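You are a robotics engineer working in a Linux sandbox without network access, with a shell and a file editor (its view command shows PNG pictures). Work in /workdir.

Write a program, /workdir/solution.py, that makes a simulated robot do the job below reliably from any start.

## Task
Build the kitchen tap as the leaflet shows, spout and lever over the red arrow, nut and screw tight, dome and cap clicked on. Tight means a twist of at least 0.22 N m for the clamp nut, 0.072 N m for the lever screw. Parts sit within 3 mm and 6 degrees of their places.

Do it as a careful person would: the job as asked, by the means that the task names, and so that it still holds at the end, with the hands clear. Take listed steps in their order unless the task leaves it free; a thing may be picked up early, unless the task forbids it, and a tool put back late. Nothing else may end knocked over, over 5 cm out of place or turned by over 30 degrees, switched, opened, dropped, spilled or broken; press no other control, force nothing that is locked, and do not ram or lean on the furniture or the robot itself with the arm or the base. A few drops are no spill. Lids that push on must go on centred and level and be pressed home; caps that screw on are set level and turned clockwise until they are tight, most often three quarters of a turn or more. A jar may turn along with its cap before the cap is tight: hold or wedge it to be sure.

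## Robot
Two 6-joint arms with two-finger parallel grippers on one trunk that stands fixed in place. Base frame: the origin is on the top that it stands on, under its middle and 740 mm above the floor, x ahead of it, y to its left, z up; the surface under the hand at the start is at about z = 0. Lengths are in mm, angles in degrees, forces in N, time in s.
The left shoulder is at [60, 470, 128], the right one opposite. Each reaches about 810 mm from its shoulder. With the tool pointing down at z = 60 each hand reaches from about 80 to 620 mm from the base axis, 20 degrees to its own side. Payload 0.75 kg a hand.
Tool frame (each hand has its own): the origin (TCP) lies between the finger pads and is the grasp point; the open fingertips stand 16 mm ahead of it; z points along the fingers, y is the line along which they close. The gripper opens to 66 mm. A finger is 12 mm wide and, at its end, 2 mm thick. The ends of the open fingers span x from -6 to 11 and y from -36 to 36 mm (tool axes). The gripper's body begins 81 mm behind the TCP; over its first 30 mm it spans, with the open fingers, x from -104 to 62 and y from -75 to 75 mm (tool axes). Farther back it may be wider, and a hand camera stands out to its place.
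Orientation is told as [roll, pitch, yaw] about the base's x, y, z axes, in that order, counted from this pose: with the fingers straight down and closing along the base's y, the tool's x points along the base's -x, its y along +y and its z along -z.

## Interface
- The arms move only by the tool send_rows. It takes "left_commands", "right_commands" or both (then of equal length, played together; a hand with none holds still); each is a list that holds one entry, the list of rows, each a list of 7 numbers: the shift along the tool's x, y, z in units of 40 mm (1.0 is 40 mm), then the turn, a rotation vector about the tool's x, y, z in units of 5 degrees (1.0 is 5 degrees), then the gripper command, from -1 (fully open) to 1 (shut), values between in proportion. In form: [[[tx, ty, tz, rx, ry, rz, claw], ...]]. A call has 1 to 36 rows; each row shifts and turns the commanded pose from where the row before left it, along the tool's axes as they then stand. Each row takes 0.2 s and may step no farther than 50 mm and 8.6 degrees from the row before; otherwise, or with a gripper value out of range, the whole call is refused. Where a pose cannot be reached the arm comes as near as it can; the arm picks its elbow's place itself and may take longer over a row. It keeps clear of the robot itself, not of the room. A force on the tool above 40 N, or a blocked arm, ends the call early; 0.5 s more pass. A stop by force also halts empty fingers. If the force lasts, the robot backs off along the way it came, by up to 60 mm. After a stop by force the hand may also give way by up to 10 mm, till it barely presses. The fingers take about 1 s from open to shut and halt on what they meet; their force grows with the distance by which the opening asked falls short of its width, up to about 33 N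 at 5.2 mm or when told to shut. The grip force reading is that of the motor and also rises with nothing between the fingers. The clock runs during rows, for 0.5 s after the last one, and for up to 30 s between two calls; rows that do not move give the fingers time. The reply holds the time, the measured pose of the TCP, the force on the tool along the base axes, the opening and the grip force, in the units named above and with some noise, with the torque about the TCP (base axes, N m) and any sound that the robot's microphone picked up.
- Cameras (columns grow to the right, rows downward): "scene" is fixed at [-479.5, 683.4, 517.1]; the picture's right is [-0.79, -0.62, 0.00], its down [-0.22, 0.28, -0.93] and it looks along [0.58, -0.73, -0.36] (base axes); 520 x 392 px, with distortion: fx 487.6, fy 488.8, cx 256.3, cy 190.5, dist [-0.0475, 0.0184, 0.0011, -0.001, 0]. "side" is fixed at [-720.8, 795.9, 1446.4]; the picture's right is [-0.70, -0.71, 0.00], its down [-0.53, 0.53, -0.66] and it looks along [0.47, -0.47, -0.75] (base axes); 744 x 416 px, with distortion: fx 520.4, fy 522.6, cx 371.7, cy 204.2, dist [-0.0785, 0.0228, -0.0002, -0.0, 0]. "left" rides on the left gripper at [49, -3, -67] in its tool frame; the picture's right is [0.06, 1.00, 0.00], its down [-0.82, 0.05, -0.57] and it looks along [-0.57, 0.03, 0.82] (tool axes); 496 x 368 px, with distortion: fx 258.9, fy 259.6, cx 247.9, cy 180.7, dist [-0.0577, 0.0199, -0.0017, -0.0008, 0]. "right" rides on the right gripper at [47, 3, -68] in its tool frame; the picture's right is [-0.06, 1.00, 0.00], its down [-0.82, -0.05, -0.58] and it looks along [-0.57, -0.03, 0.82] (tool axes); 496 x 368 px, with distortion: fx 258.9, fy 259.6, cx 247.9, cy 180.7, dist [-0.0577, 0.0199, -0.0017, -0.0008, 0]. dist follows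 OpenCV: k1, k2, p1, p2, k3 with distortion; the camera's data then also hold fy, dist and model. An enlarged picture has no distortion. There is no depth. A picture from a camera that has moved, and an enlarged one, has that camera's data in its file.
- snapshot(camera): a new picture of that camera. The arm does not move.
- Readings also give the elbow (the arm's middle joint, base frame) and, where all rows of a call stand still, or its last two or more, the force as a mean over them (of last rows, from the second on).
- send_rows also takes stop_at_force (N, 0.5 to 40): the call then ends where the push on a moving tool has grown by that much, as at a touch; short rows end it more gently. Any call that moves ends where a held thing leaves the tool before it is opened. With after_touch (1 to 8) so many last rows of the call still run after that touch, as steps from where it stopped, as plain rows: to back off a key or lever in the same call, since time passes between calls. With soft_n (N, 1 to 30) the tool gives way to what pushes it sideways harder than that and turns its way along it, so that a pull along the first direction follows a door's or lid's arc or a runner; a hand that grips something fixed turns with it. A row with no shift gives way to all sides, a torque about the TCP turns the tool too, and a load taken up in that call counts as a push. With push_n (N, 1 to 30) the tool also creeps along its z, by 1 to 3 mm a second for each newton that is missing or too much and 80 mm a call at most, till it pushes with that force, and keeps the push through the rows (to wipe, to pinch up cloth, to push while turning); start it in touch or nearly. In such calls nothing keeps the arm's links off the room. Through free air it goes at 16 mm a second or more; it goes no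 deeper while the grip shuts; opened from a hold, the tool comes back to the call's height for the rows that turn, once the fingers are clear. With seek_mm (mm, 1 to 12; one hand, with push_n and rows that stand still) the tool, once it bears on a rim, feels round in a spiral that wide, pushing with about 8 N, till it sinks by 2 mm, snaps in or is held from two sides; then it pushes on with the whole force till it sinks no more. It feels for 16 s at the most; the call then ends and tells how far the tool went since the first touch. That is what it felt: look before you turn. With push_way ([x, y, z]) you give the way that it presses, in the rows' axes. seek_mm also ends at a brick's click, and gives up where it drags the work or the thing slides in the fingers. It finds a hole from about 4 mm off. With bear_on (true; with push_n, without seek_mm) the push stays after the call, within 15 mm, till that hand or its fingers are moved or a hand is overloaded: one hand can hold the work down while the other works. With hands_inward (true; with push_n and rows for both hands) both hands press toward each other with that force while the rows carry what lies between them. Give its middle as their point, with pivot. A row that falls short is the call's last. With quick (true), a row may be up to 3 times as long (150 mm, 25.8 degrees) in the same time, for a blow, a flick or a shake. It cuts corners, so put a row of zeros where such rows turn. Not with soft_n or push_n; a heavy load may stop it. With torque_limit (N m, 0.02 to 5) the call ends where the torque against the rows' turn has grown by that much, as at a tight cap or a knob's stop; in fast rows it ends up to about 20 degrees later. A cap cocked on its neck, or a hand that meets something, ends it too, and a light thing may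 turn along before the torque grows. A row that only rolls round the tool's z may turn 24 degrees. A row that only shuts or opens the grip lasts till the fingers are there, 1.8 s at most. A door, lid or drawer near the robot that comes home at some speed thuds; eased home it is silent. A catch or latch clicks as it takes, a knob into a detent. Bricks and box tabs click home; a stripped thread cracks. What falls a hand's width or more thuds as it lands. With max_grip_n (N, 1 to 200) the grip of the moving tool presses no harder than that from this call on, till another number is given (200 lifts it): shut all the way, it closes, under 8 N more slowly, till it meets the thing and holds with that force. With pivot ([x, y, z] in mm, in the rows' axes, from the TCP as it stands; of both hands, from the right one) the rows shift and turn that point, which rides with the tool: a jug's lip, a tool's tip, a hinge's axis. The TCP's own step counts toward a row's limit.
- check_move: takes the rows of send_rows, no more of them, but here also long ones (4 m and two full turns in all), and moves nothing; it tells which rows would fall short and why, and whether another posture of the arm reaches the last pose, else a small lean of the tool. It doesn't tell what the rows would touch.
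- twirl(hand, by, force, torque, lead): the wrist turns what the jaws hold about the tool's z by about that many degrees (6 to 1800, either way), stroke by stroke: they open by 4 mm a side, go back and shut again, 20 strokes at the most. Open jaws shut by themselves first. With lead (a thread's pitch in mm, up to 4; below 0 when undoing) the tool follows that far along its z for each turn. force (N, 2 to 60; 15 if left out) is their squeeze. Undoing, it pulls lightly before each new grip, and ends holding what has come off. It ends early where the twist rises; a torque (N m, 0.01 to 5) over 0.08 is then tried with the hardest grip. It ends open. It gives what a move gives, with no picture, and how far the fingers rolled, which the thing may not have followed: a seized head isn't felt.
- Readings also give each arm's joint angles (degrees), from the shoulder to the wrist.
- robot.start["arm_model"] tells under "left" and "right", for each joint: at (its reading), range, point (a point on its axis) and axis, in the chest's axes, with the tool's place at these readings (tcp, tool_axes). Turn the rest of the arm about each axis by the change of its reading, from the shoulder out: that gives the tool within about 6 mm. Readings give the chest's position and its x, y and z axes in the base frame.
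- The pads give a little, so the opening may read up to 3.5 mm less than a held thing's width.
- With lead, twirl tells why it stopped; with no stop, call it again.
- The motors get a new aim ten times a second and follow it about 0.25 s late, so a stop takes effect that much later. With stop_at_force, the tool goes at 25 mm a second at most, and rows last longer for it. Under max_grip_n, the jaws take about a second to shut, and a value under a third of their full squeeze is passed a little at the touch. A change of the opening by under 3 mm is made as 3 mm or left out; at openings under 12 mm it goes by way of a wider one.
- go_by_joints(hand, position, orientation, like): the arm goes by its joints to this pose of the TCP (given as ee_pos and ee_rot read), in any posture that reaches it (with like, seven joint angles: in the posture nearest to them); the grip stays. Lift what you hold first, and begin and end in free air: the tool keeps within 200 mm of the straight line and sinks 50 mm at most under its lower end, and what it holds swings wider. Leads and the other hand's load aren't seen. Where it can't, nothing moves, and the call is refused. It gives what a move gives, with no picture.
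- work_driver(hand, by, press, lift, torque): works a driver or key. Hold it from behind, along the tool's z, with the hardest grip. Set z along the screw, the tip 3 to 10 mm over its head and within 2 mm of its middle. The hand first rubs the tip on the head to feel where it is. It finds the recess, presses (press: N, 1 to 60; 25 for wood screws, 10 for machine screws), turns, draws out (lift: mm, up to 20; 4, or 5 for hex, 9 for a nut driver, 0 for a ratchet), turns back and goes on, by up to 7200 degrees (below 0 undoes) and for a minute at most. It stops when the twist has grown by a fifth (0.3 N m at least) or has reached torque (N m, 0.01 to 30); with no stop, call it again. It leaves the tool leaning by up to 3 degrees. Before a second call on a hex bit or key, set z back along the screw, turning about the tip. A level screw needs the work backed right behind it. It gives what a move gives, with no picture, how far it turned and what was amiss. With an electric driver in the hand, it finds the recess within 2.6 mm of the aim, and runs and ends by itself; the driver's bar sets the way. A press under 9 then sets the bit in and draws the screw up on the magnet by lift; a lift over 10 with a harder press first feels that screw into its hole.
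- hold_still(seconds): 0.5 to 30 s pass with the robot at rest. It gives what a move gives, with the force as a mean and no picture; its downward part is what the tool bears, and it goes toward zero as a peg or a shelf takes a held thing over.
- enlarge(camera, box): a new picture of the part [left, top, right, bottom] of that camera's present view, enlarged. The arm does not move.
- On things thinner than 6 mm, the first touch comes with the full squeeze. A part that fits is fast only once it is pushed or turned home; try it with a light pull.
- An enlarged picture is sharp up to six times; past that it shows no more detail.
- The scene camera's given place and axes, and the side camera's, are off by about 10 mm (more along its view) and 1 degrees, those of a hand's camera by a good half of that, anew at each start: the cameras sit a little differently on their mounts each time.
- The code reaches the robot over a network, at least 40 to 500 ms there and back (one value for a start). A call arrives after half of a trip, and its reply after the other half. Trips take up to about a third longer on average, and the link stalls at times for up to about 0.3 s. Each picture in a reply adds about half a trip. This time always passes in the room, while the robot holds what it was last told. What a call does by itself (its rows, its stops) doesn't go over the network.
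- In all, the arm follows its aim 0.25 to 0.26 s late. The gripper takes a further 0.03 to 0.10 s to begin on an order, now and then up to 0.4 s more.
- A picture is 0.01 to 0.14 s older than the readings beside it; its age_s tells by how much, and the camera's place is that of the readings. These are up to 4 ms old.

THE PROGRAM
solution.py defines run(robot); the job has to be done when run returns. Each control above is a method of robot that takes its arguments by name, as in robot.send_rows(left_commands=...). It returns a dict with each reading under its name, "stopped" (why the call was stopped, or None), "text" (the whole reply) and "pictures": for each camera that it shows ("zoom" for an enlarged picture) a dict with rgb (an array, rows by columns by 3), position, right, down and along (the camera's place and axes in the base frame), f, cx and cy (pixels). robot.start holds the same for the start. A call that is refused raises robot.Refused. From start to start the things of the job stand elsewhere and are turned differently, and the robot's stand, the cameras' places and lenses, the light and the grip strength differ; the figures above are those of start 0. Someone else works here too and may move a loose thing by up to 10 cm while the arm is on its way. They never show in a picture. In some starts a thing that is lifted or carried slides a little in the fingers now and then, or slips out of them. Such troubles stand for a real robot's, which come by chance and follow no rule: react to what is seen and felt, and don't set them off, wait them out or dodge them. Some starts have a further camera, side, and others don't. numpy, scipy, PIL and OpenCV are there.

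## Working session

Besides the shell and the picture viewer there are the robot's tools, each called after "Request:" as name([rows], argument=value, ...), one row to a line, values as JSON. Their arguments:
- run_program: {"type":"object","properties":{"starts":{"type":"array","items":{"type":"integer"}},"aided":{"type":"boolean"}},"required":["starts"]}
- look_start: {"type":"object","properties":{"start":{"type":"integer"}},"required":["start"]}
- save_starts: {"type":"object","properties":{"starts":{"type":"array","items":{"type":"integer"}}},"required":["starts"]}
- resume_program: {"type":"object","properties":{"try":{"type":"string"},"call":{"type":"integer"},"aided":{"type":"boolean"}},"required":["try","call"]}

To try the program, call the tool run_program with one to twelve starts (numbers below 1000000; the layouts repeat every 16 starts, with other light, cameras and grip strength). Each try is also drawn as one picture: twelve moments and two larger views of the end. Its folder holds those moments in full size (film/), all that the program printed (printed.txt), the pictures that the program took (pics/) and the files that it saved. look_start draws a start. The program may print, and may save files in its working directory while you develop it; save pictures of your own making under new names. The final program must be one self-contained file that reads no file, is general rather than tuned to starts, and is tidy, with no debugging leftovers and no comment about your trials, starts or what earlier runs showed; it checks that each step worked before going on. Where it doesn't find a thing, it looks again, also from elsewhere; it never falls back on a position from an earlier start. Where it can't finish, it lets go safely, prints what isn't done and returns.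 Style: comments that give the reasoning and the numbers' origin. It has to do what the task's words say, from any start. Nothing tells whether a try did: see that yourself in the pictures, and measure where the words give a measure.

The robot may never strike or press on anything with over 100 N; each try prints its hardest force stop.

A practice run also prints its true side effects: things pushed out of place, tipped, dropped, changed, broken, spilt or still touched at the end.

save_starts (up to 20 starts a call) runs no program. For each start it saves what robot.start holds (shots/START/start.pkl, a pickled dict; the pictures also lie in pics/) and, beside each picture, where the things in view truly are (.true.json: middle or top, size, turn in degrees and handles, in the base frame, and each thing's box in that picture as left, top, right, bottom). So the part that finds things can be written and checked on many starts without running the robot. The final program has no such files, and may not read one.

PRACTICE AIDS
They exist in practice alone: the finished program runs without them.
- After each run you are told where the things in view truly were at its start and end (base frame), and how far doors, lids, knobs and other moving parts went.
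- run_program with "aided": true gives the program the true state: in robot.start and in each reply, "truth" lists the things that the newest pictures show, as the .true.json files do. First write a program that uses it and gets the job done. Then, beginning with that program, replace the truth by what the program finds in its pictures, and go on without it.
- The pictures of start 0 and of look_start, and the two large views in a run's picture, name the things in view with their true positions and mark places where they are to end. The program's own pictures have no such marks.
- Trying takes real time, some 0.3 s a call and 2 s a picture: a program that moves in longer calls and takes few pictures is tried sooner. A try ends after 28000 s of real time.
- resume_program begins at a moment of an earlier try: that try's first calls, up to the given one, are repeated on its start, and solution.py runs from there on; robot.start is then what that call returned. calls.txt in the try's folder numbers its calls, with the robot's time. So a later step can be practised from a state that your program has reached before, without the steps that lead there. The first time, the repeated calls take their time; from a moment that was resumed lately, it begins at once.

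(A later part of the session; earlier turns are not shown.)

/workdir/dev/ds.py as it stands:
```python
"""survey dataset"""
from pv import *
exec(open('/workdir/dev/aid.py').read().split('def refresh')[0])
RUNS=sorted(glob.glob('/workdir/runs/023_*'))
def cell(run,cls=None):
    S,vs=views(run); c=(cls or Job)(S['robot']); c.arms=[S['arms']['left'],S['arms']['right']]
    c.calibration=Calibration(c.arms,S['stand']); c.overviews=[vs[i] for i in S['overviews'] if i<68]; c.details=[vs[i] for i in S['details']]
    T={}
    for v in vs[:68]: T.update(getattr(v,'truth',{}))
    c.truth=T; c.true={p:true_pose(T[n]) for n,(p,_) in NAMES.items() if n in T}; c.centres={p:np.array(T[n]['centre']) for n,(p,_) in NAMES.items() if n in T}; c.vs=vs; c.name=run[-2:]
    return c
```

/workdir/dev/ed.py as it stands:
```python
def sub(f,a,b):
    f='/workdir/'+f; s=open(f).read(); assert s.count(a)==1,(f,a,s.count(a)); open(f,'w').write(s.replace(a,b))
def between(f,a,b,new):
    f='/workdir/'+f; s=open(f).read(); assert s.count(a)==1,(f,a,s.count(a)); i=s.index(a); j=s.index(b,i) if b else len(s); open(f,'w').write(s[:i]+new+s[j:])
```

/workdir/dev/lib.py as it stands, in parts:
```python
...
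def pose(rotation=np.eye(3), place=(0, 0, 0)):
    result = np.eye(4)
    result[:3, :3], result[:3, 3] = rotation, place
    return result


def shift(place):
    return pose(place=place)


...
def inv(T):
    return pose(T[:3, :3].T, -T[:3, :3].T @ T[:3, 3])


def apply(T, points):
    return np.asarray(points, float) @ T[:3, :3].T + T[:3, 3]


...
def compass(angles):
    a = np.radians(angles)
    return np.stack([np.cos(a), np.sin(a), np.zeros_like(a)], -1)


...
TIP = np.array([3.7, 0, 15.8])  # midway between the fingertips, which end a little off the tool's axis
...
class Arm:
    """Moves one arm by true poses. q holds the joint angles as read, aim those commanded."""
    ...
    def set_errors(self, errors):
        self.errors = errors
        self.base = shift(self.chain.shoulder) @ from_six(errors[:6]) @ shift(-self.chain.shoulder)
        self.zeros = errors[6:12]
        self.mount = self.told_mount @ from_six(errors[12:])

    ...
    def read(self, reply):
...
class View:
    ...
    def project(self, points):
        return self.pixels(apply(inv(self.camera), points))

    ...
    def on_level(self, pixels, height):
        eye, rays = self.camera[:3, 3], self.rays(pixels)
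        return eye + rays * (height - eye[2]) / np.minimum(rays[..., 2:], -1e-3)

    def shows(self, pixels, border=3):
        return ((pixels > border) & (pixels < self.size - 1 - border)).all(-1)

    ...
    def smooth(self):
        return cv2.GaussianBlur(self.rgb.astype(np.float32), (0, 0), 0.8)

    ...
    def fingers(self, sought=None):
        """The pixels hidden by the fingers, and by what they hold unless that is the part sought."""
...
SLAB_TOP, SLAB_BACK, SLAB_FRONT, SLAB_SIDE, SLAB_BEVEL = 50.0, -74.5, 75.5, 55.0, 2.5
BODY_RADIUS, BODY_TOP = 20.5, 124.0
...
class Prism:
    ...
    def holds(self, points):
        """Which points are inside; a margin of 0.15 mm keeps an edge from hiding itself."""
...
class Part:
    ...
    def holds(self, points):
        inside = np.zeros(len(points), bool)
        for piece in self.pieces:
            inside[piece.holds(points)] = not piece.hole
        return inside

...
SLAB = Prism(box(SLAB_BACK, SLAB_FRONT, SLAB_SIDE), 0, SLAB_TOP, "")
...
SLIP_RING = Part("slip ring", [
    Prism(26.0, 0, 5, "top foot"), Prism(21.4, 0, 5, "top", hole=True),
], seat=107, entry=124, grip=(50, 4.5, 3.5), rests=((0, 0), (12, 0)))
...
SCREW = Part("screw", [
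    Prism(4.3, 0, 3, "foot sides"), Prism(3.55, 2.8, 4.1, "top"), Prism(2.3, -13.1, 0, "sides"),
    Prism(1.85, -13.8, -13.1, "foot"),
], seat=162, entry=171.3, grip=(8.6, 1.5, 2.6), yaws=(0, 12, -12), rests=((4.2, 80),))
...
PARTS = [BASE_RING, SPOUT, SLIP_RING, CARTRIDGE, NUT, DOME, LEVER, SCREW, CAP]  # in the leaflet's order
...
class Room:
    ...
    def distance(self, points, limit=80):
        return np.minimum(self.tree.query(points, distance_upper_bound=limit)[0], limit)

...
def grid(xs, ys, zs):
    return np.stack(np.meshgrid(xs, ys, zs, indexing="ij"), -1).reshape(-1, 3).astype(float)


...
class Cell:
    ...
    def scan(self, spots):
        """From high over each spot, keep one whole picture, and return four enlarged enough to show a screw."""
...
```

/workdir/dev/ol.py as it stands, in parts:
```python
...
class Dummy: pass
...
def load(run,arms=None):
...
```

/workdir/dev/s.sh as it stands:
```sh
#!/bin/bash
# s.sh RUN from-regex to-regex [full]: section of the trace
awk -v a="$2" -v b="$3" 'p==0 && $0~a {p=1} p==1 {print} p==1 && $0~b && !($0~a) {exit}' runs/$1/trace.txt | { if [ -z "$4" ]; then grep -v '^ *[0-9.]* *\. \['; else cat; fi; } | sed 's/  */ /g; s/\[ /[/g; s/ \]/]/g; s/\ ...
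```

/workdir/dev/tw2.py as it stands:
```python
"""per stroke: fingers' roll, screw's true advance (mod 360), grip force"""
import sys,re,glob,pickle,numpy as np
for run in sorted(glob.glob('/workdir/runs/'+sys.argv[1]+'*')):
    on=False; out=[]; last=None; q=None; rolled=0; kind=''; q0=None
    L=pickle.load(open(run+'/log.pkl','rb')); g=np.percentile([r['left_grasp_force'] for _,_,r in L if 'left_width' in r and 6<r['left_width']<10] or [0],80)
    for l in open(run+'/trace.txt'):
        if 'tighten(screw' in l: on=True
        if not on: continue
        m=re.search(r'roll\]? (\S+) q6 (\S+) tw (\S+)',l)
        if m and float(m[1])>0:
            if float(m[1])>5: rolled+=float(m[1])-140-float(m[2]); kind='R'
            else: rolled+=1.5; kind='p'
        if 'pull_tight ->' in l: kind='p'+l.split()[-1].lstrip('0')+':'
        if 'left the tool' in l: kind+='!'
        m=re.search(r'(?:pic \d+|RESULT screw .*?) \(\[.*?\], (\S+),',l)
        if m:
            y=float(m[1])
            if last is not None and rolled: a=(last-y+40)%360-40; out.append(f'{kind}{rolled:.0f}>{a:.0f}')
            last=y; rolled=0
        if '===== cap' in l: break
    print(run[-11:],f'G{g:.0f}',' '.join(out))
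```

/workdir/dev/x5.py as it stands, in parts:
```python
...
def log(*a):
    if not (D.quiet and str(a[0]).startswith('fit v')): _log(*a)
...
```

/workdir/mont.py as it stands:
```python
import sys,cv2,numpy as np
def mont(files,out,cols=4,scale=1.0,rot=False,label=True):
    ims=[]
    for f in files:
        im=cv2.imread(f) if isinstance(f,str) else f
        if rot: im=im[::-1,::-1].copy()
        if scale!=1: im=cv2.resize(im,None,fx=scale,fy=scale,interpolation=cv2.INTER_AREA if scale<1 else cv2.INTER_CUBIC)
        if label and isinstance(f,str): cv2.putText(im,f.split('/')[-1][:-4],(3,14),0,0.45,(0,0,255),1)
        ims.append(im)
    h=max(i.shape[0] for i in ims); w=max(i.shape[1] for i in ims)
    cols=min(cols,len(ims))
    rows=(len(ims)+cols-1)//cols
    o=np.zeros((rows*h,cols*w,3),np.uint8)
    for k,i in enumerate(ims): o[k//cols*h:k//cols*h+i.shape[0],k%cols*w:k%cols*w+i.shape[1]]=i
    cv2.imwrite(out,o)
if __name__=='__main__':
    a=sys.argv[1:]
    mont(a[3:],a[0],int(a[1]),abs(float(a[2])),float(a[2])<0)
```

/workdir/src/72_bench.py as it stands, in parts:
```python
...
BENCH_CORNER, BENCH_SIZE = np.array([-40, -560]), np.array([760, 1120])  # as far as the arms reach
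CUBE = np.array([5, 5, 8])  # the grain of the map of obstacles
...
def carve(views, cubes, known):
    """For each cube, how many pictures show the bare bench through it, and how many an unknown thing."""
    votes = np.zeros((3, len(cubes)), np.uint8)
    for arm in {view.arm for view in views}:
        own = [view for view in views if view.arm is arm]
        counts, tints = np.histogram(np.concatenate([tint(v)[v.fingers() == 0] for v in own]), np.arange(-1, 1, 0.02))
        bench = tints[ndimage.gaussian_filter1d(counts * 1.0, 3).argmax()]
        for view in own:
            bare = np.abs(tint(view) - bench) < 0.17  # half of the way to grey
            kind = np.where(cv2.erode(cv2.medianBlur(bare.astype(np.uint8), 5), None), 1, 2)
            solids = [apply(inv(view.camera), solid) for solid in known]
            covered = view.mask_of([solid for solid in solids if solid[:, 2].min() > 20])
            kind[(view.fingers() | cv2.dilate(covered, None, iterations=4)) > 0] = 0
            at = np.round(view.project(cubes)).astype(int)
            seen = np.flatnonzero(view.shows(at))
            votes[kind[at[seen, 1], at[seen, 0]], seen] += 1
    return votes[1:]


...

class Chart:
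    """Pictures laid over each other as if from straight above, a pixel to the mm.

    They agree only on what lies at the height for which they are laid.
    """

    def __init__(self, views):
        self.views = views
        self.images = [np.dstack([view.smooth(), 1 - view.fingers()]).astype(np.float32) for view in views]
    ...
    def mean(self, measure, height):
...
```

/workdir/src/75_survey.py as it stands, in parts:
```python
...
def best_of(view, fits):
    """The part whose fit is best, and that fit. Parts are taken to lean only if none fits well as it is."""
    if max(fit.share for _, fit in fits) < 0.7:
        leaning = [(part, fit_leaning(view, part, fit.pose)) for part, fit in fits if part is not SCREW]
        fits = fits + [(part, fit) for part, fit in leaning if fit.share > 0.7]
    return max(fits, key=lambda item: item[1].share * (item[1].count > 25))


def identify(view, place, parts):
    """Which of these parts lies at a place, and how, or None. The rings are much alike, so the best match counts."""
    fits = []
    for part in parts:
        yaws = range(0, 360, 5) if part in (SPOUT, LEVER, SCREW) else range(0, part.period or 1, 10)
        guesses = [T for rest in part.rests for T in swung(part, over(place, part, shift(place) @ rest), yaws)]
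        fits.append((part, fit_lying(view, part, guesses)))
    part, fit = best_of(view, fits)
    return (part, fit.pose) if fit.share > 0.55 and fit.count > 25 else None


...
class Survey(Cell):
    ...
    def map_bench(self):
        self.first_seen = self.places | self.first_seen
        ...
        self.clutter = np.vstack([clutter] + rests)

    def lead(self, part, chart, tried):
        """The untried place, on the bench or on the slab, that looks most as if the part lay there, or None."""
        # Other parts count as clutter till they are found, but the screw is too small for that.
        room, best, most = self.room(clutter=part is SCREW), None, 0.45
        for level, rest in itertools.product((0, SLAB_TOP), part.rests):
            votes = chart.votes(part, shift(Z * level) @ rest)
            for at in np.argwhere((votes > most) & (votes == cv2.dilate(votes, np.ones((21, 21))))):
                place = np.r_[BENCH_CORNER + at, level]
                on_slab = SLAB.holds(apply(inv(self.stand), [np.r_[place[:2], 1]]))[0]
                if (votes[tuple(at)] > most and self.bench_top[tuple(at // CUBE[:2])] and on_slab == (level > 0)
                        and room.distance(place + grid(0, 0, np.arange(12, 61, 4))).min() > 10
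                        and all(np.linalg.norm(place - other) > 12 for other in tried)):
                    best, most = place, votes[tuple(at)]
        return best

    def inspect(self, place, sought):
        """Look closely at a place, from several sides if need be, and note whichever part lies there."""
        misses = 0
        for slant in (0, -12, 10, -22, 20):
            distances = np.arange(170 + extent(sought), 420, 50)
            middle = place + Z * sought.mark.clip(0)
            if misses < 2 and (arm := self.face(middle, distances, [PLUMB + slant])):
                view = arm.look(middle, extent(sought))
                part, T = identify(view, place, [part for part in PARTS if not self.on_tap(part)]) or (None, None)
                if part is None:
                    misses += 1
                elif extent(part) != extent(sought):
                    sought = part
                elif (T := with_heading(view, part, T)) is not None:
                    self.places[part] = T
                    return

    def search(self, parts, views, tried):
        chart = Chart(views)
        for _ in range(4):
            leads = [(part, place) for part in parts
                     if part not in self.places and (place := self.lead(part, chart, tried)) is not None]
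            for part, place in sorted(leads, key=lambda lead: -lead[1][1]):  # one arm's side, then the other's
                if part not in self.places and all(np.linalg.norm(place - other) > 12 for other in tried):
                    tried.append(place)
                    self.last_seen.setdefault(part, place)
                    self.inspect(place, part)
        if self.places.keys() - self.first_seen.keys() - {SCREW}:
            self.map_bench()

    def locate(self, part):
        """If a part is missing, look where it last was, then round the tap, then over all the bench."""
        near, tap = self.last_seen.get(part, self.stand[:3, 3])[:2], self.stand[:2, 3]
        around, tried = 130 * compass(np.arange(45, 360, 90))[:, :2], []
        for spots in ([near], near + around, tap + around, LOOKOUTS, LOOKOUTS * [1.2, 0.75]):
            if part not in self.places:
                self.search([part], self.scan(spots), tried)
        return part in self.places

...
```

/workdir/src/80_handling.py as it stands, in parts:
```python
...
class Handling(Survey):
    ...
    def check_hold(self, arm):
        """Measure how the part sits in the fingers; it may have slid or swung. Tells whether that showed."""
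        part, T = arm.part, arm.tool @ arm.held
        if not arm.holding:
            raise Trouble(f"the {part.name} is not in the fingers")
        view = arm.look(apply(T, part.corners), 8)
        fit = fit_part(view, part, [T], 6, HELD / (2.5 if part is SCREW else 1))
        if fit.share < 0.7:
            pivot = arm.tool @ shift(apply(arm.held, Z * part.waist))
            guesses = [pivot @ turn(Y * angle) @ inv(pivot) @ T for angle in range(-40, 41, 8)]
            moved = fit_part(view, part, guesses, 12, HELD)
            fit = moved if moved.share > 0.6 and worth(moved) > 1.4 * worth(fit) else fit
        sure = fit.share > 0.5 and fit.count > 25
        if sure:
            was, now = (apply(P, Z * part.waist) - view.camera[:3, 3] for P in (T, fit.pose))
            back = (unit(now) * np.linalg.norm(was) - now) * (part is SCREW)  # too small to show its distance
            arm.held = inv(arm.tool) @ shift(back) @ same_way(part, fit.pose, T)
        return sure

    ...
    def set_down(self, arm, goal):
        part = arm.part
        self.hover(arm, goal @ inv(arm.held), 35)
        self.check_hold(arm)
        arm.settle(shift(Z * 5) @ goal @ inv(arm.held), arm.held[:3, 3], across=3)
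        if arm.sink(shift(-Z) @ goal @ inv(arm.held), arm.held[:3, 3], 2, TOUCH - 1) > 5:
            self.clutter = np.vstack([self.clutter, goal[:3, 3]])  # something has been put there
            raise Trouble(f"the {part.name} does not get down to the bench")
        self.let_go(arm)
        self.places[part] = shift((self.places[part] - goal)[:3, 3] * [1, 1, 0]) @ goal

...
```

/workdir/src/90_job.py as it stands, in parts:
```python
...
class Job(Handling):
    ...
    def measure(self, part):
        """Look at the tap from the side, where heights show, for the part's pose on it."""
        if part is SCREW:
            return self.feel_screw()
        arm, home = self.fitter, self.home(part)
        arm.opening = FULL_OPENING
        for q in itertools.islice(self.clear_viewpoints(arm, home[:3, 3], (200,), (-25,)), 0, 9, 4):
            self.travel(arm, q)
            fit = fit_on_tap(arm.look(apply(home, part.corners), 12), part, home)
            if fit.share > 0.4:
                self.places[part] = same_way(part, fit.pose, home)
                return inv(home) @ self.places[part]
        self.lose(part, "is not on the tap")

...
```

```bash
cd /workdir && export OMP_NUM_THREADS=1 && cat > dev/jq.py <<'EOF'
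"""jq.py RUN t0 t1: left arm's shoulder/elbow/wrist aim and reading per call"""
from ol import *
run='/workdir/runs/'+sys.argv[1]
S=pickle.load(open(run+'/state.pkl','rb')); L=pickle.load(open(run+'/log.pkl','rb'))
for c,p in L[0][2]['pictures'].items(): p['rgb']=np.zeros((368,496,3))
rb=Dummy(); rb.start=L[0][2]; a=Arm(rb,'left'); a.set_errors(S['errors']['left'])
f=lambda v,n=2:' '.join(f'{x:.{n}f}' for x in v)
for i,(name,kw,r) in enumerate(L):
    if name=='send_rows' and float(sys.argv[2])<=r['clock']<=float(sys.argv[3]):
        a.read(r); aim=S['snaps'][i+1]['left'][0]; rows=kw['left_commands'][0]
        print(f"{r['clock']:.1f} n{len(rows)} aim {f(aim[[1,2,4]])} q {f(a.q[[1,2,4]])} tip {f(apply(a.tool,TIP*Z)-S['stand'][:3,3],1)} F {f(a.force,0)} w {a.width}")
EOF
python3 dev/jq.py 024_start53 1413 1431; echo;  python3 dev/jq.py 024_start53 1445 1475; echo; python3 dev/jq.py 024_start53 1553 1564
```

```text
1414.6 n6 aim 38.54 36.28 103.17 q 37.35 36.38 103.28 tip -1.7 3.0 196.0 F -0 2 1 w 24.9
1416.1 n3 aim 40.20 35.69 103.48 q 39.22 36.01 103.33 tip -0.5 0.6 180.6 F -7 11 -5 w 24.9
1417.3 n1 aim 40.20 36.27 103.10 q 39.82 36.12 103.33 tip -0.5 0.4 174.5 F 4 -5 4 w 24.9
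1418.3 n1 aim 40.20 36.84 102.73 q 39.96 36.97 102.54 tip 0.1 -0.3 168.9 F 4 -6 4 w 24.9
1419.6 n1 aim 40.20 37.01 102.73 q 39.98 36.97 102.61 tip 0.1 0.1 168.8 F -4 5 -3 w 24.9
1420.8 n1 aim 40.20 37.19 102.68 q 39.92 37.12 102.76 tip -1.0 0.5 168.6 F -2 3 -2 w 24.9
1422.0 n1 aim 40.20 37.37 102.54 q 39.81 37.31 102.57 tip -1.0 0.4 168.5 F 2 -2 2 w 24.9
1423.1 n1 aim 40.20 37.55 102.41 q 39.82 38.21 102.09 tip -0.9 1.1 164.0 F 4 -7 4 w 24.9
1424.4 n2 aim 38.48 37.55 102.41 q 39.87 37.92 102.30 tip -0.7 1.2 164.9 F -1 2 -4 w 24.9
1427.3 n3 aim 38.48 37.55 102.41 q 39.77 37.94 102.17 tip -0.0 1.2 165.8 F -0 -0 -4 w 7.4
1430.1 n21 aim 39.60 37.27 102.59 q 39.60 37.27 102.59 tip 0.5 1.2 170.7 F -2 4 -2 w 0.0

1446.0 n1 aim 40.14 36.99 102.68 q 39.61 36.88 102.58 tip 0.4 0.1 172.6 F 2 -5 5 w 25.1
1447.1 n1 aim 40.14 37.56 102.38 q 39.63 36.88 102.67 tip 0.1 0.3 172.4 F -4 4 -1 w 25.1
1448.3 n1 aim 40.14 38.13 102.03 q 39.78 37.64 102.26 tip -0.1 0.6 167.2 F 3 -4 4 w 25.1
1449.3 n1 aim 40.14 38.31 101.91 q 39.80 38.46 101.83 tip -0.4 1.1 162.8 F 5 -6 4 w 25.1
1450.6 n2 aim 38.47 38.31 101.91 q 39.67 38.06 102.31 tip -1.3 1.5 166.1 F -1 2 -3 w 25.1
1453.2 n3 aim 38.47 38.31 101.91 q 39.61 38.19 102.17 tip -0.3 1.9 165.9 F -1 3 -1 w 7.4
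1454.3 n1 aim 38.47 38.31 101.91 q 39.65 38.11 102.26 tip -0.3 2.0 166.0 F -5 11 -11 w 7.4
1455.5 n1 aim 38.47 38.31 101.91 q 39.60 38.20 102.19 tip -0.3 2.0 166.0 F -6 11 -12 w 7.4
1456.6 n1 aim 38.47 38.31 101.91 q 39.68 38.05 102.30 tip -0.3 2.0 166.0 F -5 10 -11 w 7.4
1457.8 n1 aim 38.47 38.31 101.91 q 39.57 38.26 102.15 tip -0.2 2.1 166.0 F -4 8 -12 w 7.4
1459.0 n1 aim 38.47 38.31 101.91 q 39.67 38.07 102.30 tip -0.1 2.1 166.0 F -4 9 -11 w 7.4
1460.1 n1 aim 38.47 38.31 101.91 q 39.61 38.18 102.20 tip -0.1 2.1 166.0 F -4 8 -11 w 7.4
1461.3 n1 aim 38.47 38.31 101.91 q 39.59 38.22 102.15 tip -0.0 2.1 166.0 F -3 8 -12 w 7.4
1463.0 n3 aim 38.47 38.31 101.91 q 39.65 37.74 102.44 tip -0.7 1.4 167.9 F -3 6 -6 w 24.3
1464.0 n1 aim 38.47 38.31 101.91 q 39.75 37.93 102.34 tip -1.1 1.3 166.0 F -2 3 -3 w 24.3
1465.3 n2 aim 39.35 38.49 101.71 q 39.66 38.77 101.60 tip -0.8 1.0 162.6 F 6 -8 3 w 24.3
1466.6 n1 aim 38.32 38.49 101.71 q 39.65 38.15 102.20 tip -1.4 1.2 165.8 F -1 2 -3 w 24.3
1469.4 n3 aim 38.32 38.49 101.71 q 39.72 38.01 102.35 tip -0.3 2.0 165.9 F 2 -2 -6 w 7.6
1474.5 n21 aim 38.32 38.49 101.71 q 39.37 38.78 101.50 tip -1.2 0.5 165.1 F 8 -13 4 w 7.4

1553.5 n1 aim 40.37 35.85 103.41 q 39.94 35.55 103.56 tip 0.4 0.1 176.3 F 2 -5 4 w 25.1
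1554.6 n1 aim 40.37 36.42 103.11 q 39.97 36.89 102.62 tip -0.1 -0.3 169.2 F 3 -4 3 w 25.1
1555.8 n1 aim 40.37 36.74 102.99 q 39.84 37.03 102.75 tip -1.2 0.1 169.7 F -6 11 -5 w 25.1
1557.0 n1 aim 40.37 37.15 102.70 q 40.01 37.26 102.55 tip -1.0 0.0 167.0 F 3 -5 4 w 25.1
1558.1 n1 aim 40.37 37.33 102.61 q 39.94 37.42 102.36 tip -0.8 -0.2 166.8 F 3 -5 4 w 25.1
1559.2 n1 aim 40.37 37.51 102.56 q 40.00 38.03 102.08 tip -1.0 0.3 163.2 F -1 2 -2 w 25.1
1560.6 n2 aim 38.66 37.51 102.56 q 39.98 37.14 102.77 tip -0.8 0.7 167.9 F -2 3 -4 w 25.1
1563.6 n3 aim 38.66 37.51 102.56 q 39.96 37.18 102.74 tip -0.5 0.8 167.9 F 1 -2 -1 w 0.0
```

```bash
cd /workdir && export OMP_NUM_THREADS=1 && grep -h ' pic ' runs/024_start51/trace.txt | sed 's/  */ /g' | cut -c1-60 | sed -n '8,14p'; python3 dev/pv.py 3 0.9 024_start53 170r 173r 178r 024_start51 167r 169r 171r
```

```text
1192.8 pic 163 ([280.0, 10.0, 158.0], -100.0, 0, [149.0, 167
1268.1 pic 164 ([280.0, 10.0, 157.0], -44.0, 0, [148.0, 166.
1275.7 pic 165 ([280.0, 10.0, 157.0], -89.0, 0, [148.0, 166.
1338.8 pic 166 ([280.0, 10.0, 157.0], -95.0, 0, [148.0, 166.
1376.5 pic 167 ([280.0, 10.0, 157.0], -99.0, 0, [148.0, 166.
1425.9 pic 168 ([280.0, 10.0, 157.0], -103.0, 0, [148.0, 166
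1473.9 pic 169 ([280.0, 10.0, 157.0], -105.0, 0, [148.0, 166
```

View /workdir/v/a.png

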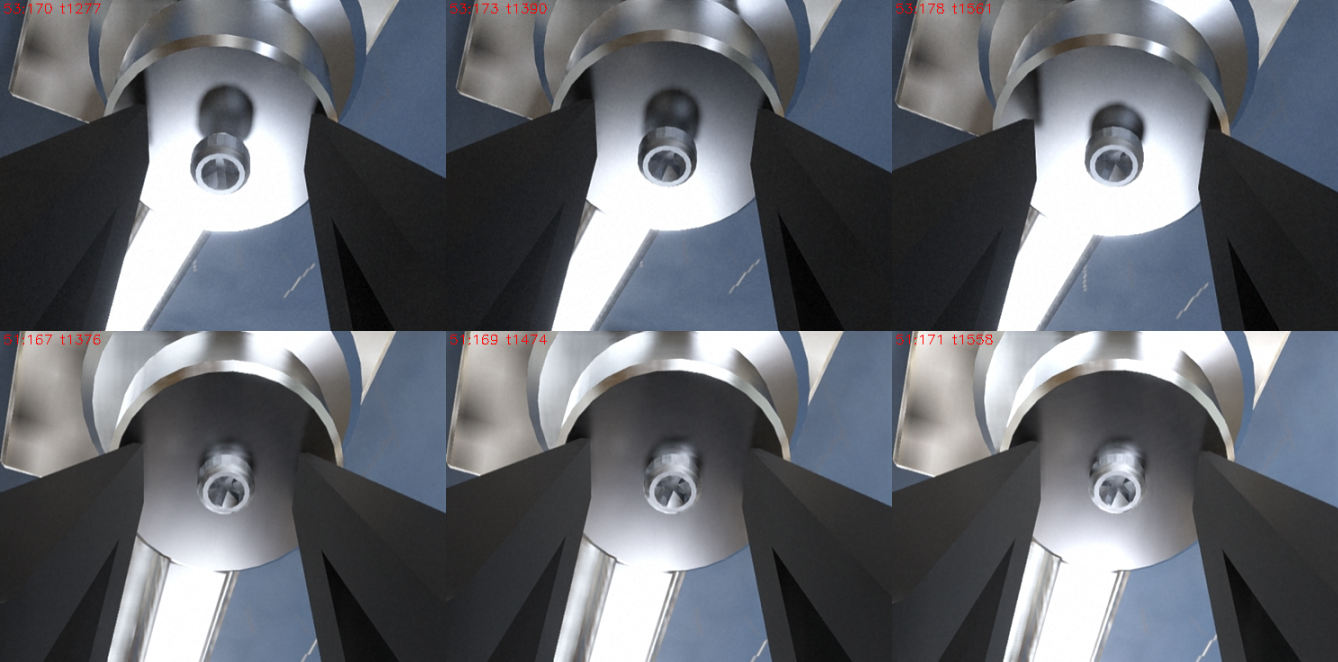

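```bash
cd /workdir && export OMP_NUM_THREADS=1 && python3 dev/jq.py 024_start51 1424 1478 | awk 'NR<4 || NR%6==0 || NR>40'; echo; python3 dev/tw2.py 024 | cut -c1-420
```

```text
1424.0 n1 aim 32.60 51.63 97.75 q 32.37 50.48 98.29 tip -0.2 0.1 167.1 F 1 -3 2 w 24.6
1424.9 n1 aim 32.60 51.82 97.67 q 32.33 51.35 97.86 tip -0.5 1.3 163.0 F 1 -3 3 w 24.6
1425.9 n2 aim 31.05 51.82 97.67 q 32.36 51.30 98.18 tip -1.1 2.2 163.0 F -1 3 -5 w 24.6
1429.4 n1 aim 31.05 51.82 97.67 q 32.34 51.32 97.86 tip -0.5 1.2 163.0 F 4 -7 0 w 7.4
1434.4 n1 aim 31.05 51.82 97.67 q 32.13 51.68 97.65 tip -0.5 1.8 163.0 F -1 2 1 w 7.4
1439.2 n1 aim 31.05 51.82 97.67 q 32.10 51.74 97.63 tip -0.2 2.1 163.0 F 4 -8 1 w 7.4
1444.2 n1 aim 31.05 51.82 97.67 q 32.05 51.81 97.53 tip 0.3 2.1 163.1 F 6 -9 6 w 7.7
1449.2 n1 aim 31.05 51.82 97.67 q 31.84 52.17 97.22 tip 0.7 2.5 163.1 F 0 2 -0 w 7.4
1454.0 n1 aim 31.05 51.82 97.67 q 31.92 52.05 97.29 tip 1.6 2.7 163.0 F 2 0 1 w 7.4
1459.0 n3 aim 31.05 51.82 97.67 q 31.89 52.08 97.22 tip 1.4 2.4 163.1 F 2 -3 -2 w 24.3
1460.2 n3 aim 31.05 51.82 97.67 q 31.89 52.10 97.52 tip 0.3 3.3 163.0 F 0 1 -2 w 24.3
1461.2 n2 aim 29.69 49.20 100.14 q 31.42 49.45 99.93 tip -0.2 4.2 180.9 F 0 1 -4 w 24.3
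1462.4 n3 aim 29.03 48.72 100.00 q 30.77 48.08 100.36 tip 0.9 2.8 193.8 F 7 -12 6 w 24.3
1463.8 n4 aim 31.48 48.95 99.88 q 30.79 48.66 99.73 tip -0.1 1.5 190.6 F 2 -3 2 w 24.3
1464.8 n2 aim 32.58 48.70 100.26 q 31.93 48.71 100.13 tip -0.4 2.0 180.2 F -4 10 -5 w 24.3
1465.7 n1 aim 32.71 48.50 100.31 q 32.14 48.58 100.27 tip -1.0 1.6 179.0 F -4 9 -4 w 24.3
1466.5 n1 aim 32.71 49.08 99.76 q 32.13 48.57 100.08 tip -1.2 0.7 179.2 F -0 1 2 w 24.3
1467.3 n1 aim 32.71 49.66 99.25 q 32.21 48.72 99.77 tip -1.1 -0.1 177.7 F 1 -1 4 w 24.3
1468.1 n1 aim 32.71 50.23 98.85 q 32.17 49.46 99.16 tip -1.1 -0.1 174.2 F 2 -3 4 w 24.3
1468.9 n1 aim 32.71 50.80 98.43 q 32.23 50.22 98.56 tip -1.5 -0.2 169.8 F 0 -2 2 w 24.3
1469.7 n1 aim 32.71 51.23 98.11 q 32.16 50.84 98.13 tip -1.0 0.5 167.1 F 2 -3 4 w 24.3
1470.5 n1 aim 32.71 51.42 97.95 q 32.23 50.73 98.17 tip -0.8 0.3 167.0 F 0 -3 3 w 24.3
1471.3 n1 aim 32.71 51.61 97.82 q 32.22 51.08 97.93 tip 0.2 1.1 165.3 F 2 -3 3 w 24.3
1472.1 n1 aim 32.71 51.80 97.66 q 32.19 51.14 97.81 tip 0.3 0.9 165.4 F 1 -2 3 w 24.3
1472.9 n1 aim 32.71 51.98 97.52 q 32.23 51.55 97.46 tip 0.5 0.9 162.8 F 0 -3 4 w 24.3
1473.9 n2 aim 30.95 51.98 97.52 q 32.22 51.58 97.65 tip -0.0 1.6 162.7 F -0 1 -2 w 24.3
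1475.2 n3 aim 32.09 51.18 97.92 q 32.09 51.18 97.92 tip -0.6 1.0 166.0 F -2 3 -2 w 0.0
1476.0 n1 aim 31.49 51.18 97.92 q 32.08 51.19 97.89 tip -0.3 1.1 166.0 F 3 -7 1 w 0.0
1477.9 n3 aim 31.49 51.18 97.92 q 32.02 51.28 98.08 tip -1.8 1.6 166.1 F -3 5 -2 w 9.9

024_start48 G33 R307>305 R307>308 R307>308 R307>306 R307>306 R307>302 R308>306 R23>21 p.10:34>5 p.09:60>6 p.10:60>5 p.10:51>4
024_start49 G33 R305>304 R305>305 R305>302 R305>304 R305>301 R305>300 p:10>10 R305>299 R73>16 p.08:60>28 p.08:60>7 p.10:50>5 p.10:18>3
024_start50 G30 R305>306 R305>303 R305>304 R305>305 R305>307 R305>305 R305>299 R54>31 p.09:60>8 p.09:54>7 p.10:14>2
024_start51 G30 R308>305 R308>303 R308>308 R308>306 R307>304 R307>301 R307>304 R50>45 p.08:60>6 p.07:60>4 p.07:57>4 p.06:54>2 R64>1 p.08:60>7 p:10>0 R43>0 p:10>0 R43>0 p:10>0 R67>0 p:10>0 R42>0 p.09:60>6 p.07:60>5 p.07:60>3 p.07:60>2 p.08:60>2
024_start53 G33 R308>303 R307>304 R244>242 p:10>10 R108>68 p:10>10 R308>306 R92>56 R91>63 p:10>10 R253>214 p:10>11 R307>305 R307>270 R32>-1 p:12>1 R49>7 p:40>3 R96>0 R90>0 R34>1 p.08:60>8 p.07:60>4 p.10:56>5 p.07:60>2 p.08:60>8 R71>-13 p.07:60>8
024_start54 G33 R306>306 R306>300 R306>304 R306>306 R306>310 R306>306 R272>266 p:10>10 R50>43 p.09:60>15 p.10:46>7
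024_start56 G27 R304>302 R304>300 R304>304 R304>301 R304>302 R304>305 R304>301 R54>46 p.08:46>4 p.09:60>5 p.09:51>3 p.09:56>5 p:10>-1 R2>0 p.09:56>3 p.08:57>3 p.10:60>2 p.07:45>1 p.10:60>2
024_start59 G32 R308>309 R308>302 R308>304 R308>317 R309>310 R309>313 R309>301 R28>0 p.10:60>12 p:18>1 R30>0 p.07:60>5 p.09:60>6 p.10:60>6 p.10:60>5 p.11:21>2Traceback (most recent call last):
  File "/workdir/dev/tw2.py", line 5, in <module>
    L=pickle.load(open(run+'/log.pkl','rb')); g=np.percentile([r['left_grasp_force'] for _,_,r in L if 'left_width' in r and 6<r['left_width']<10] or [0],80)
                  ~~~~^^^^^^^^^^^^^^^^^^^^^
FileNotFoundError: [Errno 2] No such file or directory: '/workdir/runs/024_start60/log.pkl'
```

```bash
cd /workdir && W=190 dev/s.sh 024_start48 'put_on.screw' '!! set_down' | grep -vE 'settle' | head -70; W=190 dev/s.sh 024_start56 '===== base ring' 'RESULT' | head -24
```

```text
 889.3 put_on(screw) #652
 904.3 fit v149 screw Fit([230.3 62.6 204.2] h45.0 l2.4 s0.77 n48)
 904.3 hold change [-0.9 0.1 -0 -0.3 0.4 -0.8] w 7.8 true ([229, 64, 200], 78, 2, [191, 209])
 906.5 fit v150 screw Fit([231 59 183.8] h44.8 l0.3 s0.67 n42)
 906.5 fit v150 screw Fit([229.9 57.9 185.3] h45.0 l25.7 s0.83 n54)
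 906.5 hold change [-1.6 25.7 -0.4 -0.5 -0.4 0.7] w 7.8 true ([230, 60, 181], 78, 1, [172, 190])
 906.5 fit v151 lever Fit([230.9 57.9 143.9] h89.3 l4.0 s0.82 n75)
 925.1 sink 152.5 n 22 miss [-0.7 0.1 -9] [13.6 -10.1 0.2] F [-1 6 7]
 929.4 fit v152 screw Fit([232.1 60.1 193.8] h30.3 l1.1 s0.65 n43)
 929.4 fit v152 screw Fit([233.2 61 192.8] h28.7 l35.7 s0.65 n40)
 929.4 hold change [-0 0.6 -0 -0.2 0.1 1.1] w 7.8 true ([234, 64, 189], 66, 26, [179, 200])
 931.1 fit v153 screw Fit([231.6 60.1 186.7] h29.9 l0.5 s0.70 n46)
 931.1 fit v153 screw Fit([232.5 60.7 187] h30.0 l4.0 s0.69 n45)
 931.1 hold change [0.2 -0 -0 0 -0.2 -0] w 7.8 true ([233, 63, 182], 66, 27, [171, 193])
 931.1 fit v154 lever Fit([231.6 58.3 143.5] h87.8 l3.8 s0.56 n44)
 945.5 sink 152.5 n 17 miss [0.3 -0.2 -8.4] [0.1 0.4 0] F [-0 -4 7]
 948.7 fit v155 screw Fit([231.3 60.2 197.1] h30.0 l0.5 s0.68 n45)
 948.7 fit v155 screw Fit([232.3 60.9 196.6] h28.8 l38.6 s0.62 n39)
 948.7 hold change [-0 -0.6 0 0 0.1 0] w 7.8 true ([233, 64, 193], 66, 27, [182, 203])
 951.2 fit v156 screw Fit([231.1 60.1 186.6] h29.9 l0.4 s0.77 n51)
 951.2 hold change [0.3 -0.2 -0 -0 0 0.2] w 7.8 true ([233, 64, 182], 66, 26, [171, 193])
 951.2 fit v157 lever Fit([230.9 58.6 143.3] h87.8 l4.4 s0.71 n54)
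 961.4 sink 152.5 n 12 miss [-0.4 -0.8 -8.4] [-0.5 0.4 0.2] F [0 -6 9]
 964.5 fit v158 screw Fit([230.3 60.1 194] h29.9 l0.4 s0.68 n45)
 964.5 fit v158 screw Fit([230.3 60.1 194] h29.9 l0.6 s0.71 n47)
 964.5 hold change [-0.2 0 -0 0 -0.1 -0.1] w 7.8 true ([233, 64, 189], 66, 26, [179, 200])
 967.9 fit v159 screw Fit([231 59.7 183.3] h30.0 l0.6 s0.71 n46)
 967.9 hold change [0.2 -0.3 -0 -0.1 0.1 0.4] w 7.8 true ([234, 64, 179], 66, 26, [168, 189])
 967.9 fit v160 lever Fit([231.3 58.6 144.2] h87.9 l3.8 s0.83 n63)
 980.7 sink 152.5 n 15 miss [-0.9 -0.3 -8.8] [-0.2 0.6 0.1] F [-2 -4 9]
 984.0 fit v161 screw Fit([230.7 59.5 195] h30.3 l0.3 s0.71 n46)
 984.0 hold change [0.1 -0.2 -0 0.2 -0.1 -0.9] w 7.8 true ([233, 63, 190], 66, 26, [180, 201])
 985.6 fit v162 screw Fit([231.5 60.4 186] h29.9 l0.3 s0.81 n51)
 985.6 hold change [0.1 -0.1 -0 -0.1 0.3 0.7] w 7.8 true ([234, 64, 181], 66, 26, [171, 192])
 985.6 fit v163 lever Fit([231.1 58.7 144.2] h88.0 l5.0 s0.87 n68)
 998.3 sink 152.5 n 15 miss [-0.3 0 -8.7] [0.2 0.3 -0.2] F [-1 -3 7]
1001.5 fit v164 screw Fit([231.6 60 197.6] h30.2 l0.7 s0.74 n49)
1001.5 hold change [-0.1 0.2 -0 -0 -0.1 0.2] w 7.8 true ([234, 64, 193], 66, 26, [182, 204])
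1004.0 fit v165 screw Fit([232.3 59.9 184.6] h30.0 l0.6 s0.74 n48)
1004.0 hold change [0.3 -0.2 -0 -0 -0.1 0.1] w 7.8 true ([235, 64, 180], 66, 26, [169, 191])
1004.0 fit v166 lever Fit([231 58.6 144.5] h88.0 l4.5 s0.78 n61)
1015.2 sink 152.5 n 13 miss [-0.9 -0.3 -8.8] [0.1 0.5 -0.1] F [-2 -4 8]
1018.3 fit v167 screw Fit([232.1 61 197] h30.3 l0.7 s0.66 n43)
1018.3 fit v167 screw Fit([234.2 62.6 197.2] h29.9 l11.7 s0.64 n41)
1018.3 hold change [-0.2 -0.1 0 0.1 0.1 -0.4] w 7.8 true ([235, 65, 192], 66, 25, [182, 203])
1021.8 fit v168 screw Fit([231.7 59.8 186.9] h29.9 l0.1 s0.68 n44)
1021.8 fit v168 screw Fit([233.5 62.1 183.5] h30.0 l1.6 s0.65 n41)
1021.8 hold change [-0.1 0 -0 -0 0.2 0.2] w 7.8 true ([234, 64, 182], 66, 26, [171, 193])
1021.8 fit v169 lever Fit([231.3 58.7 143.9] h88.0 l5.9 s0.80 n61)
1033.7 sink 152.5 n 14 miss [0.3 0.2 -9.1] [-0.1 0.4 0] F [-2 -6 8]
1035.5 !! put_on the screw does not find its way on
1035.5 recover() #817
1038.4 put_aside(left) #819
1038.4 set_down(left,[90 120 4.2] h-75.0 l80) #819
1046.0 fit v170 screw Fit([89.8 118.1 53.2] h-75.5 l78.0 s0.70 n46)
1046.0 fit v170 screw Fit([89.9 117.5 53.1] h-76.2 l39.4 s0.55 n34)
1046.0 hold change [-0.1 -0.4 0 0.1 -0.3 -0.2] w 7.8 true ([88, 124, 48], -30, 52, [38, 59])
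1050.8 sink 3.2 n 1 miss [-0.3 0.1 -7.2] [0.1 -0.1 -0] F [1 0 8]
1050.8 !! set_down the screw does not get down to the bench
 226.5 ===== base ring ([185, 371, 5], 64, 0, [0, 10]) #155
 226.5 locate(base ring) #155
 226.5 locate -> True
 226.5 take(left,base ring,[-3.6 -1 18.3] h15.0 l180) #155
 231.9 >> send_rows left hand out of reach, approached as far as the arm can: row 10 (row 10: the arm would meet the robot's body; short by 4.0 mm and 1.0 degrees)
 231.9 !! take the left arm was stopped on its way: out of reach
 231.9 recover() #156
 233.9 grip [75.9] 200 w 65.9 F [4 -4 0] tip [181.9 365 54.5]
 236.1 ===== base ring ([185, 371, 5], 64, 0, [0, 10]) #159
 236.1 locate(base ring) #159
 236.1 locate -> True
 236.1 take(left,base ring,[-3.6 -1 18.3] h15.0 l180) #159
 237.2 >> send_rows left hand out of reach, approached as far as the arm can: row 2 (row 2: the arm would meet the robot's body; short by 9.0 mm and 0.0 degrees)
 237.2 !! take the left arm was stopped on its way: out of reach
 237.2 recover() #160
 239.1 grip [75.9] 200 w 65.9 F [1 -0 2] tip [178.7 369.1 65.6]
 241.3 ===== base ring ([185, 371, 5], 64, 0, [0, 10]) #163
 241.3 locate(base ring) #163
 241.3 locate -> True
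 241.3 take(left,base ring,[2.6 -2.6 18.3] h135.0 l180) #163
 245.5 relook(left,base ring) #164
 245.5 BEST v97 base ring Fit([182.4 370.4 1.1] h7.8 l0.3 s0.97 n147) mark [182.4 370.4 11.1] true ([185, 371, 5], 64, 0, [0, 10]) [('base', 0.97)]
 250.3 settle True 4 [0.2 -0.6 -1.5] [-0.1 -0.2 0.4]
 253.0 sink 4.1 n 3 miss [-0.2 0.7 -0.2] [0.1 -0.1 -0.1] F [1 0 5]
```

```bash
cd /workdir && cat > /tmp/e4.py <<'EOF'
import sys,re; sys.path.insert(0,'/workdir/dev')
from ed import *
f='src/72_bench.py'
between(f,'class Chart:',None,'''def laid_over(views, measure, height):
    """The mean of a measure over pictures warped as if from straight above, a pixel to the mm.

    They agree only on what lies at the height for which they are warped.
    """
    total = np.zeros((*BENCH_SIZE, 3), np.float32)
    for view in views:
        corners = view.on_level(grid((0, 1), (0, 1), 0)[:, :2] * view.size, height)[:, :2] - BENCH_CORNER
        low, high = (c.clip(0, BENCH_SIZE - 1).astype(int) for c in (corners.min(0), corners.max(0)))
        lens = np.c_[X * view.f, Y * view.f, np.r_[view.centre, 1]]
        warp = lens @ inv(view.camera)[:3] @ shift(np.r_[BENCH_CORNER + low, height])[:, [1, 0, 3]]
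        flat, seen = (cv2.warpPerspective(image, warp, (high + 1 - low)[::-1], flags=cv2.WARP_INVERSE_MAP | cv2.INTER_LINEAR)
                      for image in (view.smooth(), 255 - 255 * view.fingers()))
        seen = cv2.erode(seen, None) == 255
        if seen.any():
            total[low[0]:high[0] + 1, low[1]:high[1] + 1] += np.dstack([measure(flat, seen), seen]) * seen[..., None]
    return cv2.split(total[..., :2] / (total[..., 2:] + 0.2))


def likelihood(views, part, rest):
    """For each place on the bench, how much it looks as if the part lay there so."""
    def weighed(field, *kernels):
        return [cv2.filter2D(layer, -1, kernel) for layer, kernel in zip(field, kernels)]

    (x, y), votes = np.mgrid[-32:33, -32:33], 0
    if part is SCREW:  # a speck of 19 by 7 mm with some shadow, on plain ground
        field = laid_over(views, specks, rest[2, 3])
        for c, s, _ in compass(np.arange(0, 180, 20)):
            off = np.hypot((np.abs(x * c + y * s) - 6).clip(0), y * c - x * s)
            core, wider, ground = (m / m.sum() for m in (off < 3.5, off < 5.5, np.abs(off - 8.5) < 2.5))
            unlike, darker = weighed(field, core - 1.5 * ground, wider - ground)
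            votes = np.maximum(votes, np.minimum(unlike, 0.4) + 2 * np.minimum(darker, 0.15))
        return votes
    rims = [(np.linalg.norm(piece.rim[0], axis=1).mean(), apply(rest, Z * piece.high)[2])
            for piece in part.pieces if "top" in piece.edges and len(piece.corners) >= 12]
    for radius, height in rims:
        ring, twice = np.exp(-0.5 * (np.hypot(x, y) - radius) ** 2), 2 * np.arctan2(y, x)
        votes += sum(weighed(laid_over(views, edge_field, height), ring * np.cos(twice), ring * np.sin(twice)))
    return votes / sum(2 * np.pi * radius for radius, _ in rims)


def likely_places(views, part, levels):
    """Where on these levels the part may lie, the likeliest first. True places mostly score over 0.65."""
    peaks = []
    for level, rest in itertools.product(levels, part.rests):
        votes = likelihood(views, part, shift(Z * level) @ rest)
        for at in np.argwhere((votes > 0.4) & (votes == cv2.dilate(votes, np.ones((21, 21))))):
            peaks.append((-votes[tuple(at)], *(BENCH_CORNER + at), level))
    return [np.array(peak[1:], float) for peak in sorted(peaks)]
''')
sub(f,'''            at = np.round(view.project(cubes)).astype(int)
            seen = np.flatnonzero(view.shows(at))
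            votes[kind[at[seen, 1], at[seen, 0]], seen] += 1
''','''            for first in range(0, len(cubes), 50000):  # in batches, to save memory
                at = np.round(view.project(cubes[first:first + 50000])).astype(int)
                seen = np.flatnonzero(view.shows(at))
                votes[kind[at[seen, 1], at[seen, 0]], first + seen] += 1
''')
f='src/75_survey.py'
between(f,'    def lead(self','    def inspect','''    def lead(self, part, places, tried):
        """The first of these places that is untried and has room for the part, or None."""
        room = self.room(clutter=part is SCREW)  # the larger parts count as clutter themselves till they are found
        for place in places:
            x, y, level = apply(inv(self.stand), place)
            if (self.bench_top[tuple(((place[:2] - BENCH_CORNER) / CUBE[:2]).astype(int))]
                    and SLAB.holds([(x, y, 1)])[0] == (level > 0) and math.hypot(x, y) > BODY_RADIUS + part.span / 2
                    and room.distance(place + grid(0, 0, np.arange(12, 61, 4))).min() > 10
                    and all(np.linalg.norm(place - other) > 12 for other in tried)):
                return place
        return None

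''')
between(f,'    def search(self','            for part, place in sorted(leads','''    def search(self, parts, views, tried, levels=(0,)):
        likely = {part: likely_places(views, part, levels) for part in parts if part not in self.places}
        for _ in range(4):
            leads = [(part, place) for part in likely
                     if part not in self.places and (place := self.lead(part, likely[part], tried)) is not None]
''')
sub(f,"self.search([part], self.scan(spots), tried)","self.search([part], self.scan(spots), tried, (0, SLAB_TOP))")
sub(f,"fit.share > 0.55 and fit.count > 25 else None","fit.share > 0.62 and fit.count > 20 else None")
sub(f,"(item[1].count > 25)","(item[1].count > 20)")
f='src/80_handling.py'
sub(f,"        if fit.share < 0.7:\n","        if fit.share < 0.7 and part is not SCREW:  # a screw looks the same when it swings towards the camera\n")
sub(f,"TOUCH - 1) > 5:","TOUCH - 1) > 8:")
f='src/90_job.py'
sub(f,"            if fit.share > 0.4:\n","            if fit.share > 0.4 and fit.pose[2, 3] > part.seat - 3:  # any lower, it is the part beneath\n")
EOF
python3 /tmp/e4.py && python3 build.py && export OMP_NUM_THREADS=1 && cat > dev/t15.py <<'EOF'
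"""leads offline"""
from ds import *
import time,resource
for run in sys.argv[1:]:
    c=cell('/workdir/runs/'+run); t=time.time(); c.map_bench(); out=[]
    for p in PARTS:
        P=likely_places(c.details,p,(0,)); tried=[]; m=apply(c.true[p],p.mark)
        while (pl:=c.lead(p,P,tried)) is not None: tried.append(pl)
        v=likelihood(c.details,p,p.rests[-1 if p is SLIP_RING else 0]); i,j=(m[:2]-BENCH_CORNER).astype(int)
        out.append((p.name[:4],[k for k,pl in enumerate(tried) if np.linalg.norm((pl-m)[:2])<14],len(tried),round(float(v[i-10:i+10,j-10:j+10].max()),2),int(c.bench_top[i//5,j//5])))
    print(c.name,out,round(time.time()-t),resource.getrusage(0).ru_maxrss//1000,flush=True)
EOF
python3 dev/t15.py 024_start54
```

```text
54 [('base', [0], 5, 1.0, 1), ('spou', [0], 2, 0.74, 1), ('slip', [0], 5, 1.2, 1), ('cart', [0], 2, 0.91, 1), ('clam', [0], 6, 1.02, 1), ('dome', [], 4, 0.18, 1), ('leve', [0], 5, 0.93, 1), ('scre', [0], 16, 0.7, 1), ('cap', [1], 6, 0.83, 1)] 24 342
```

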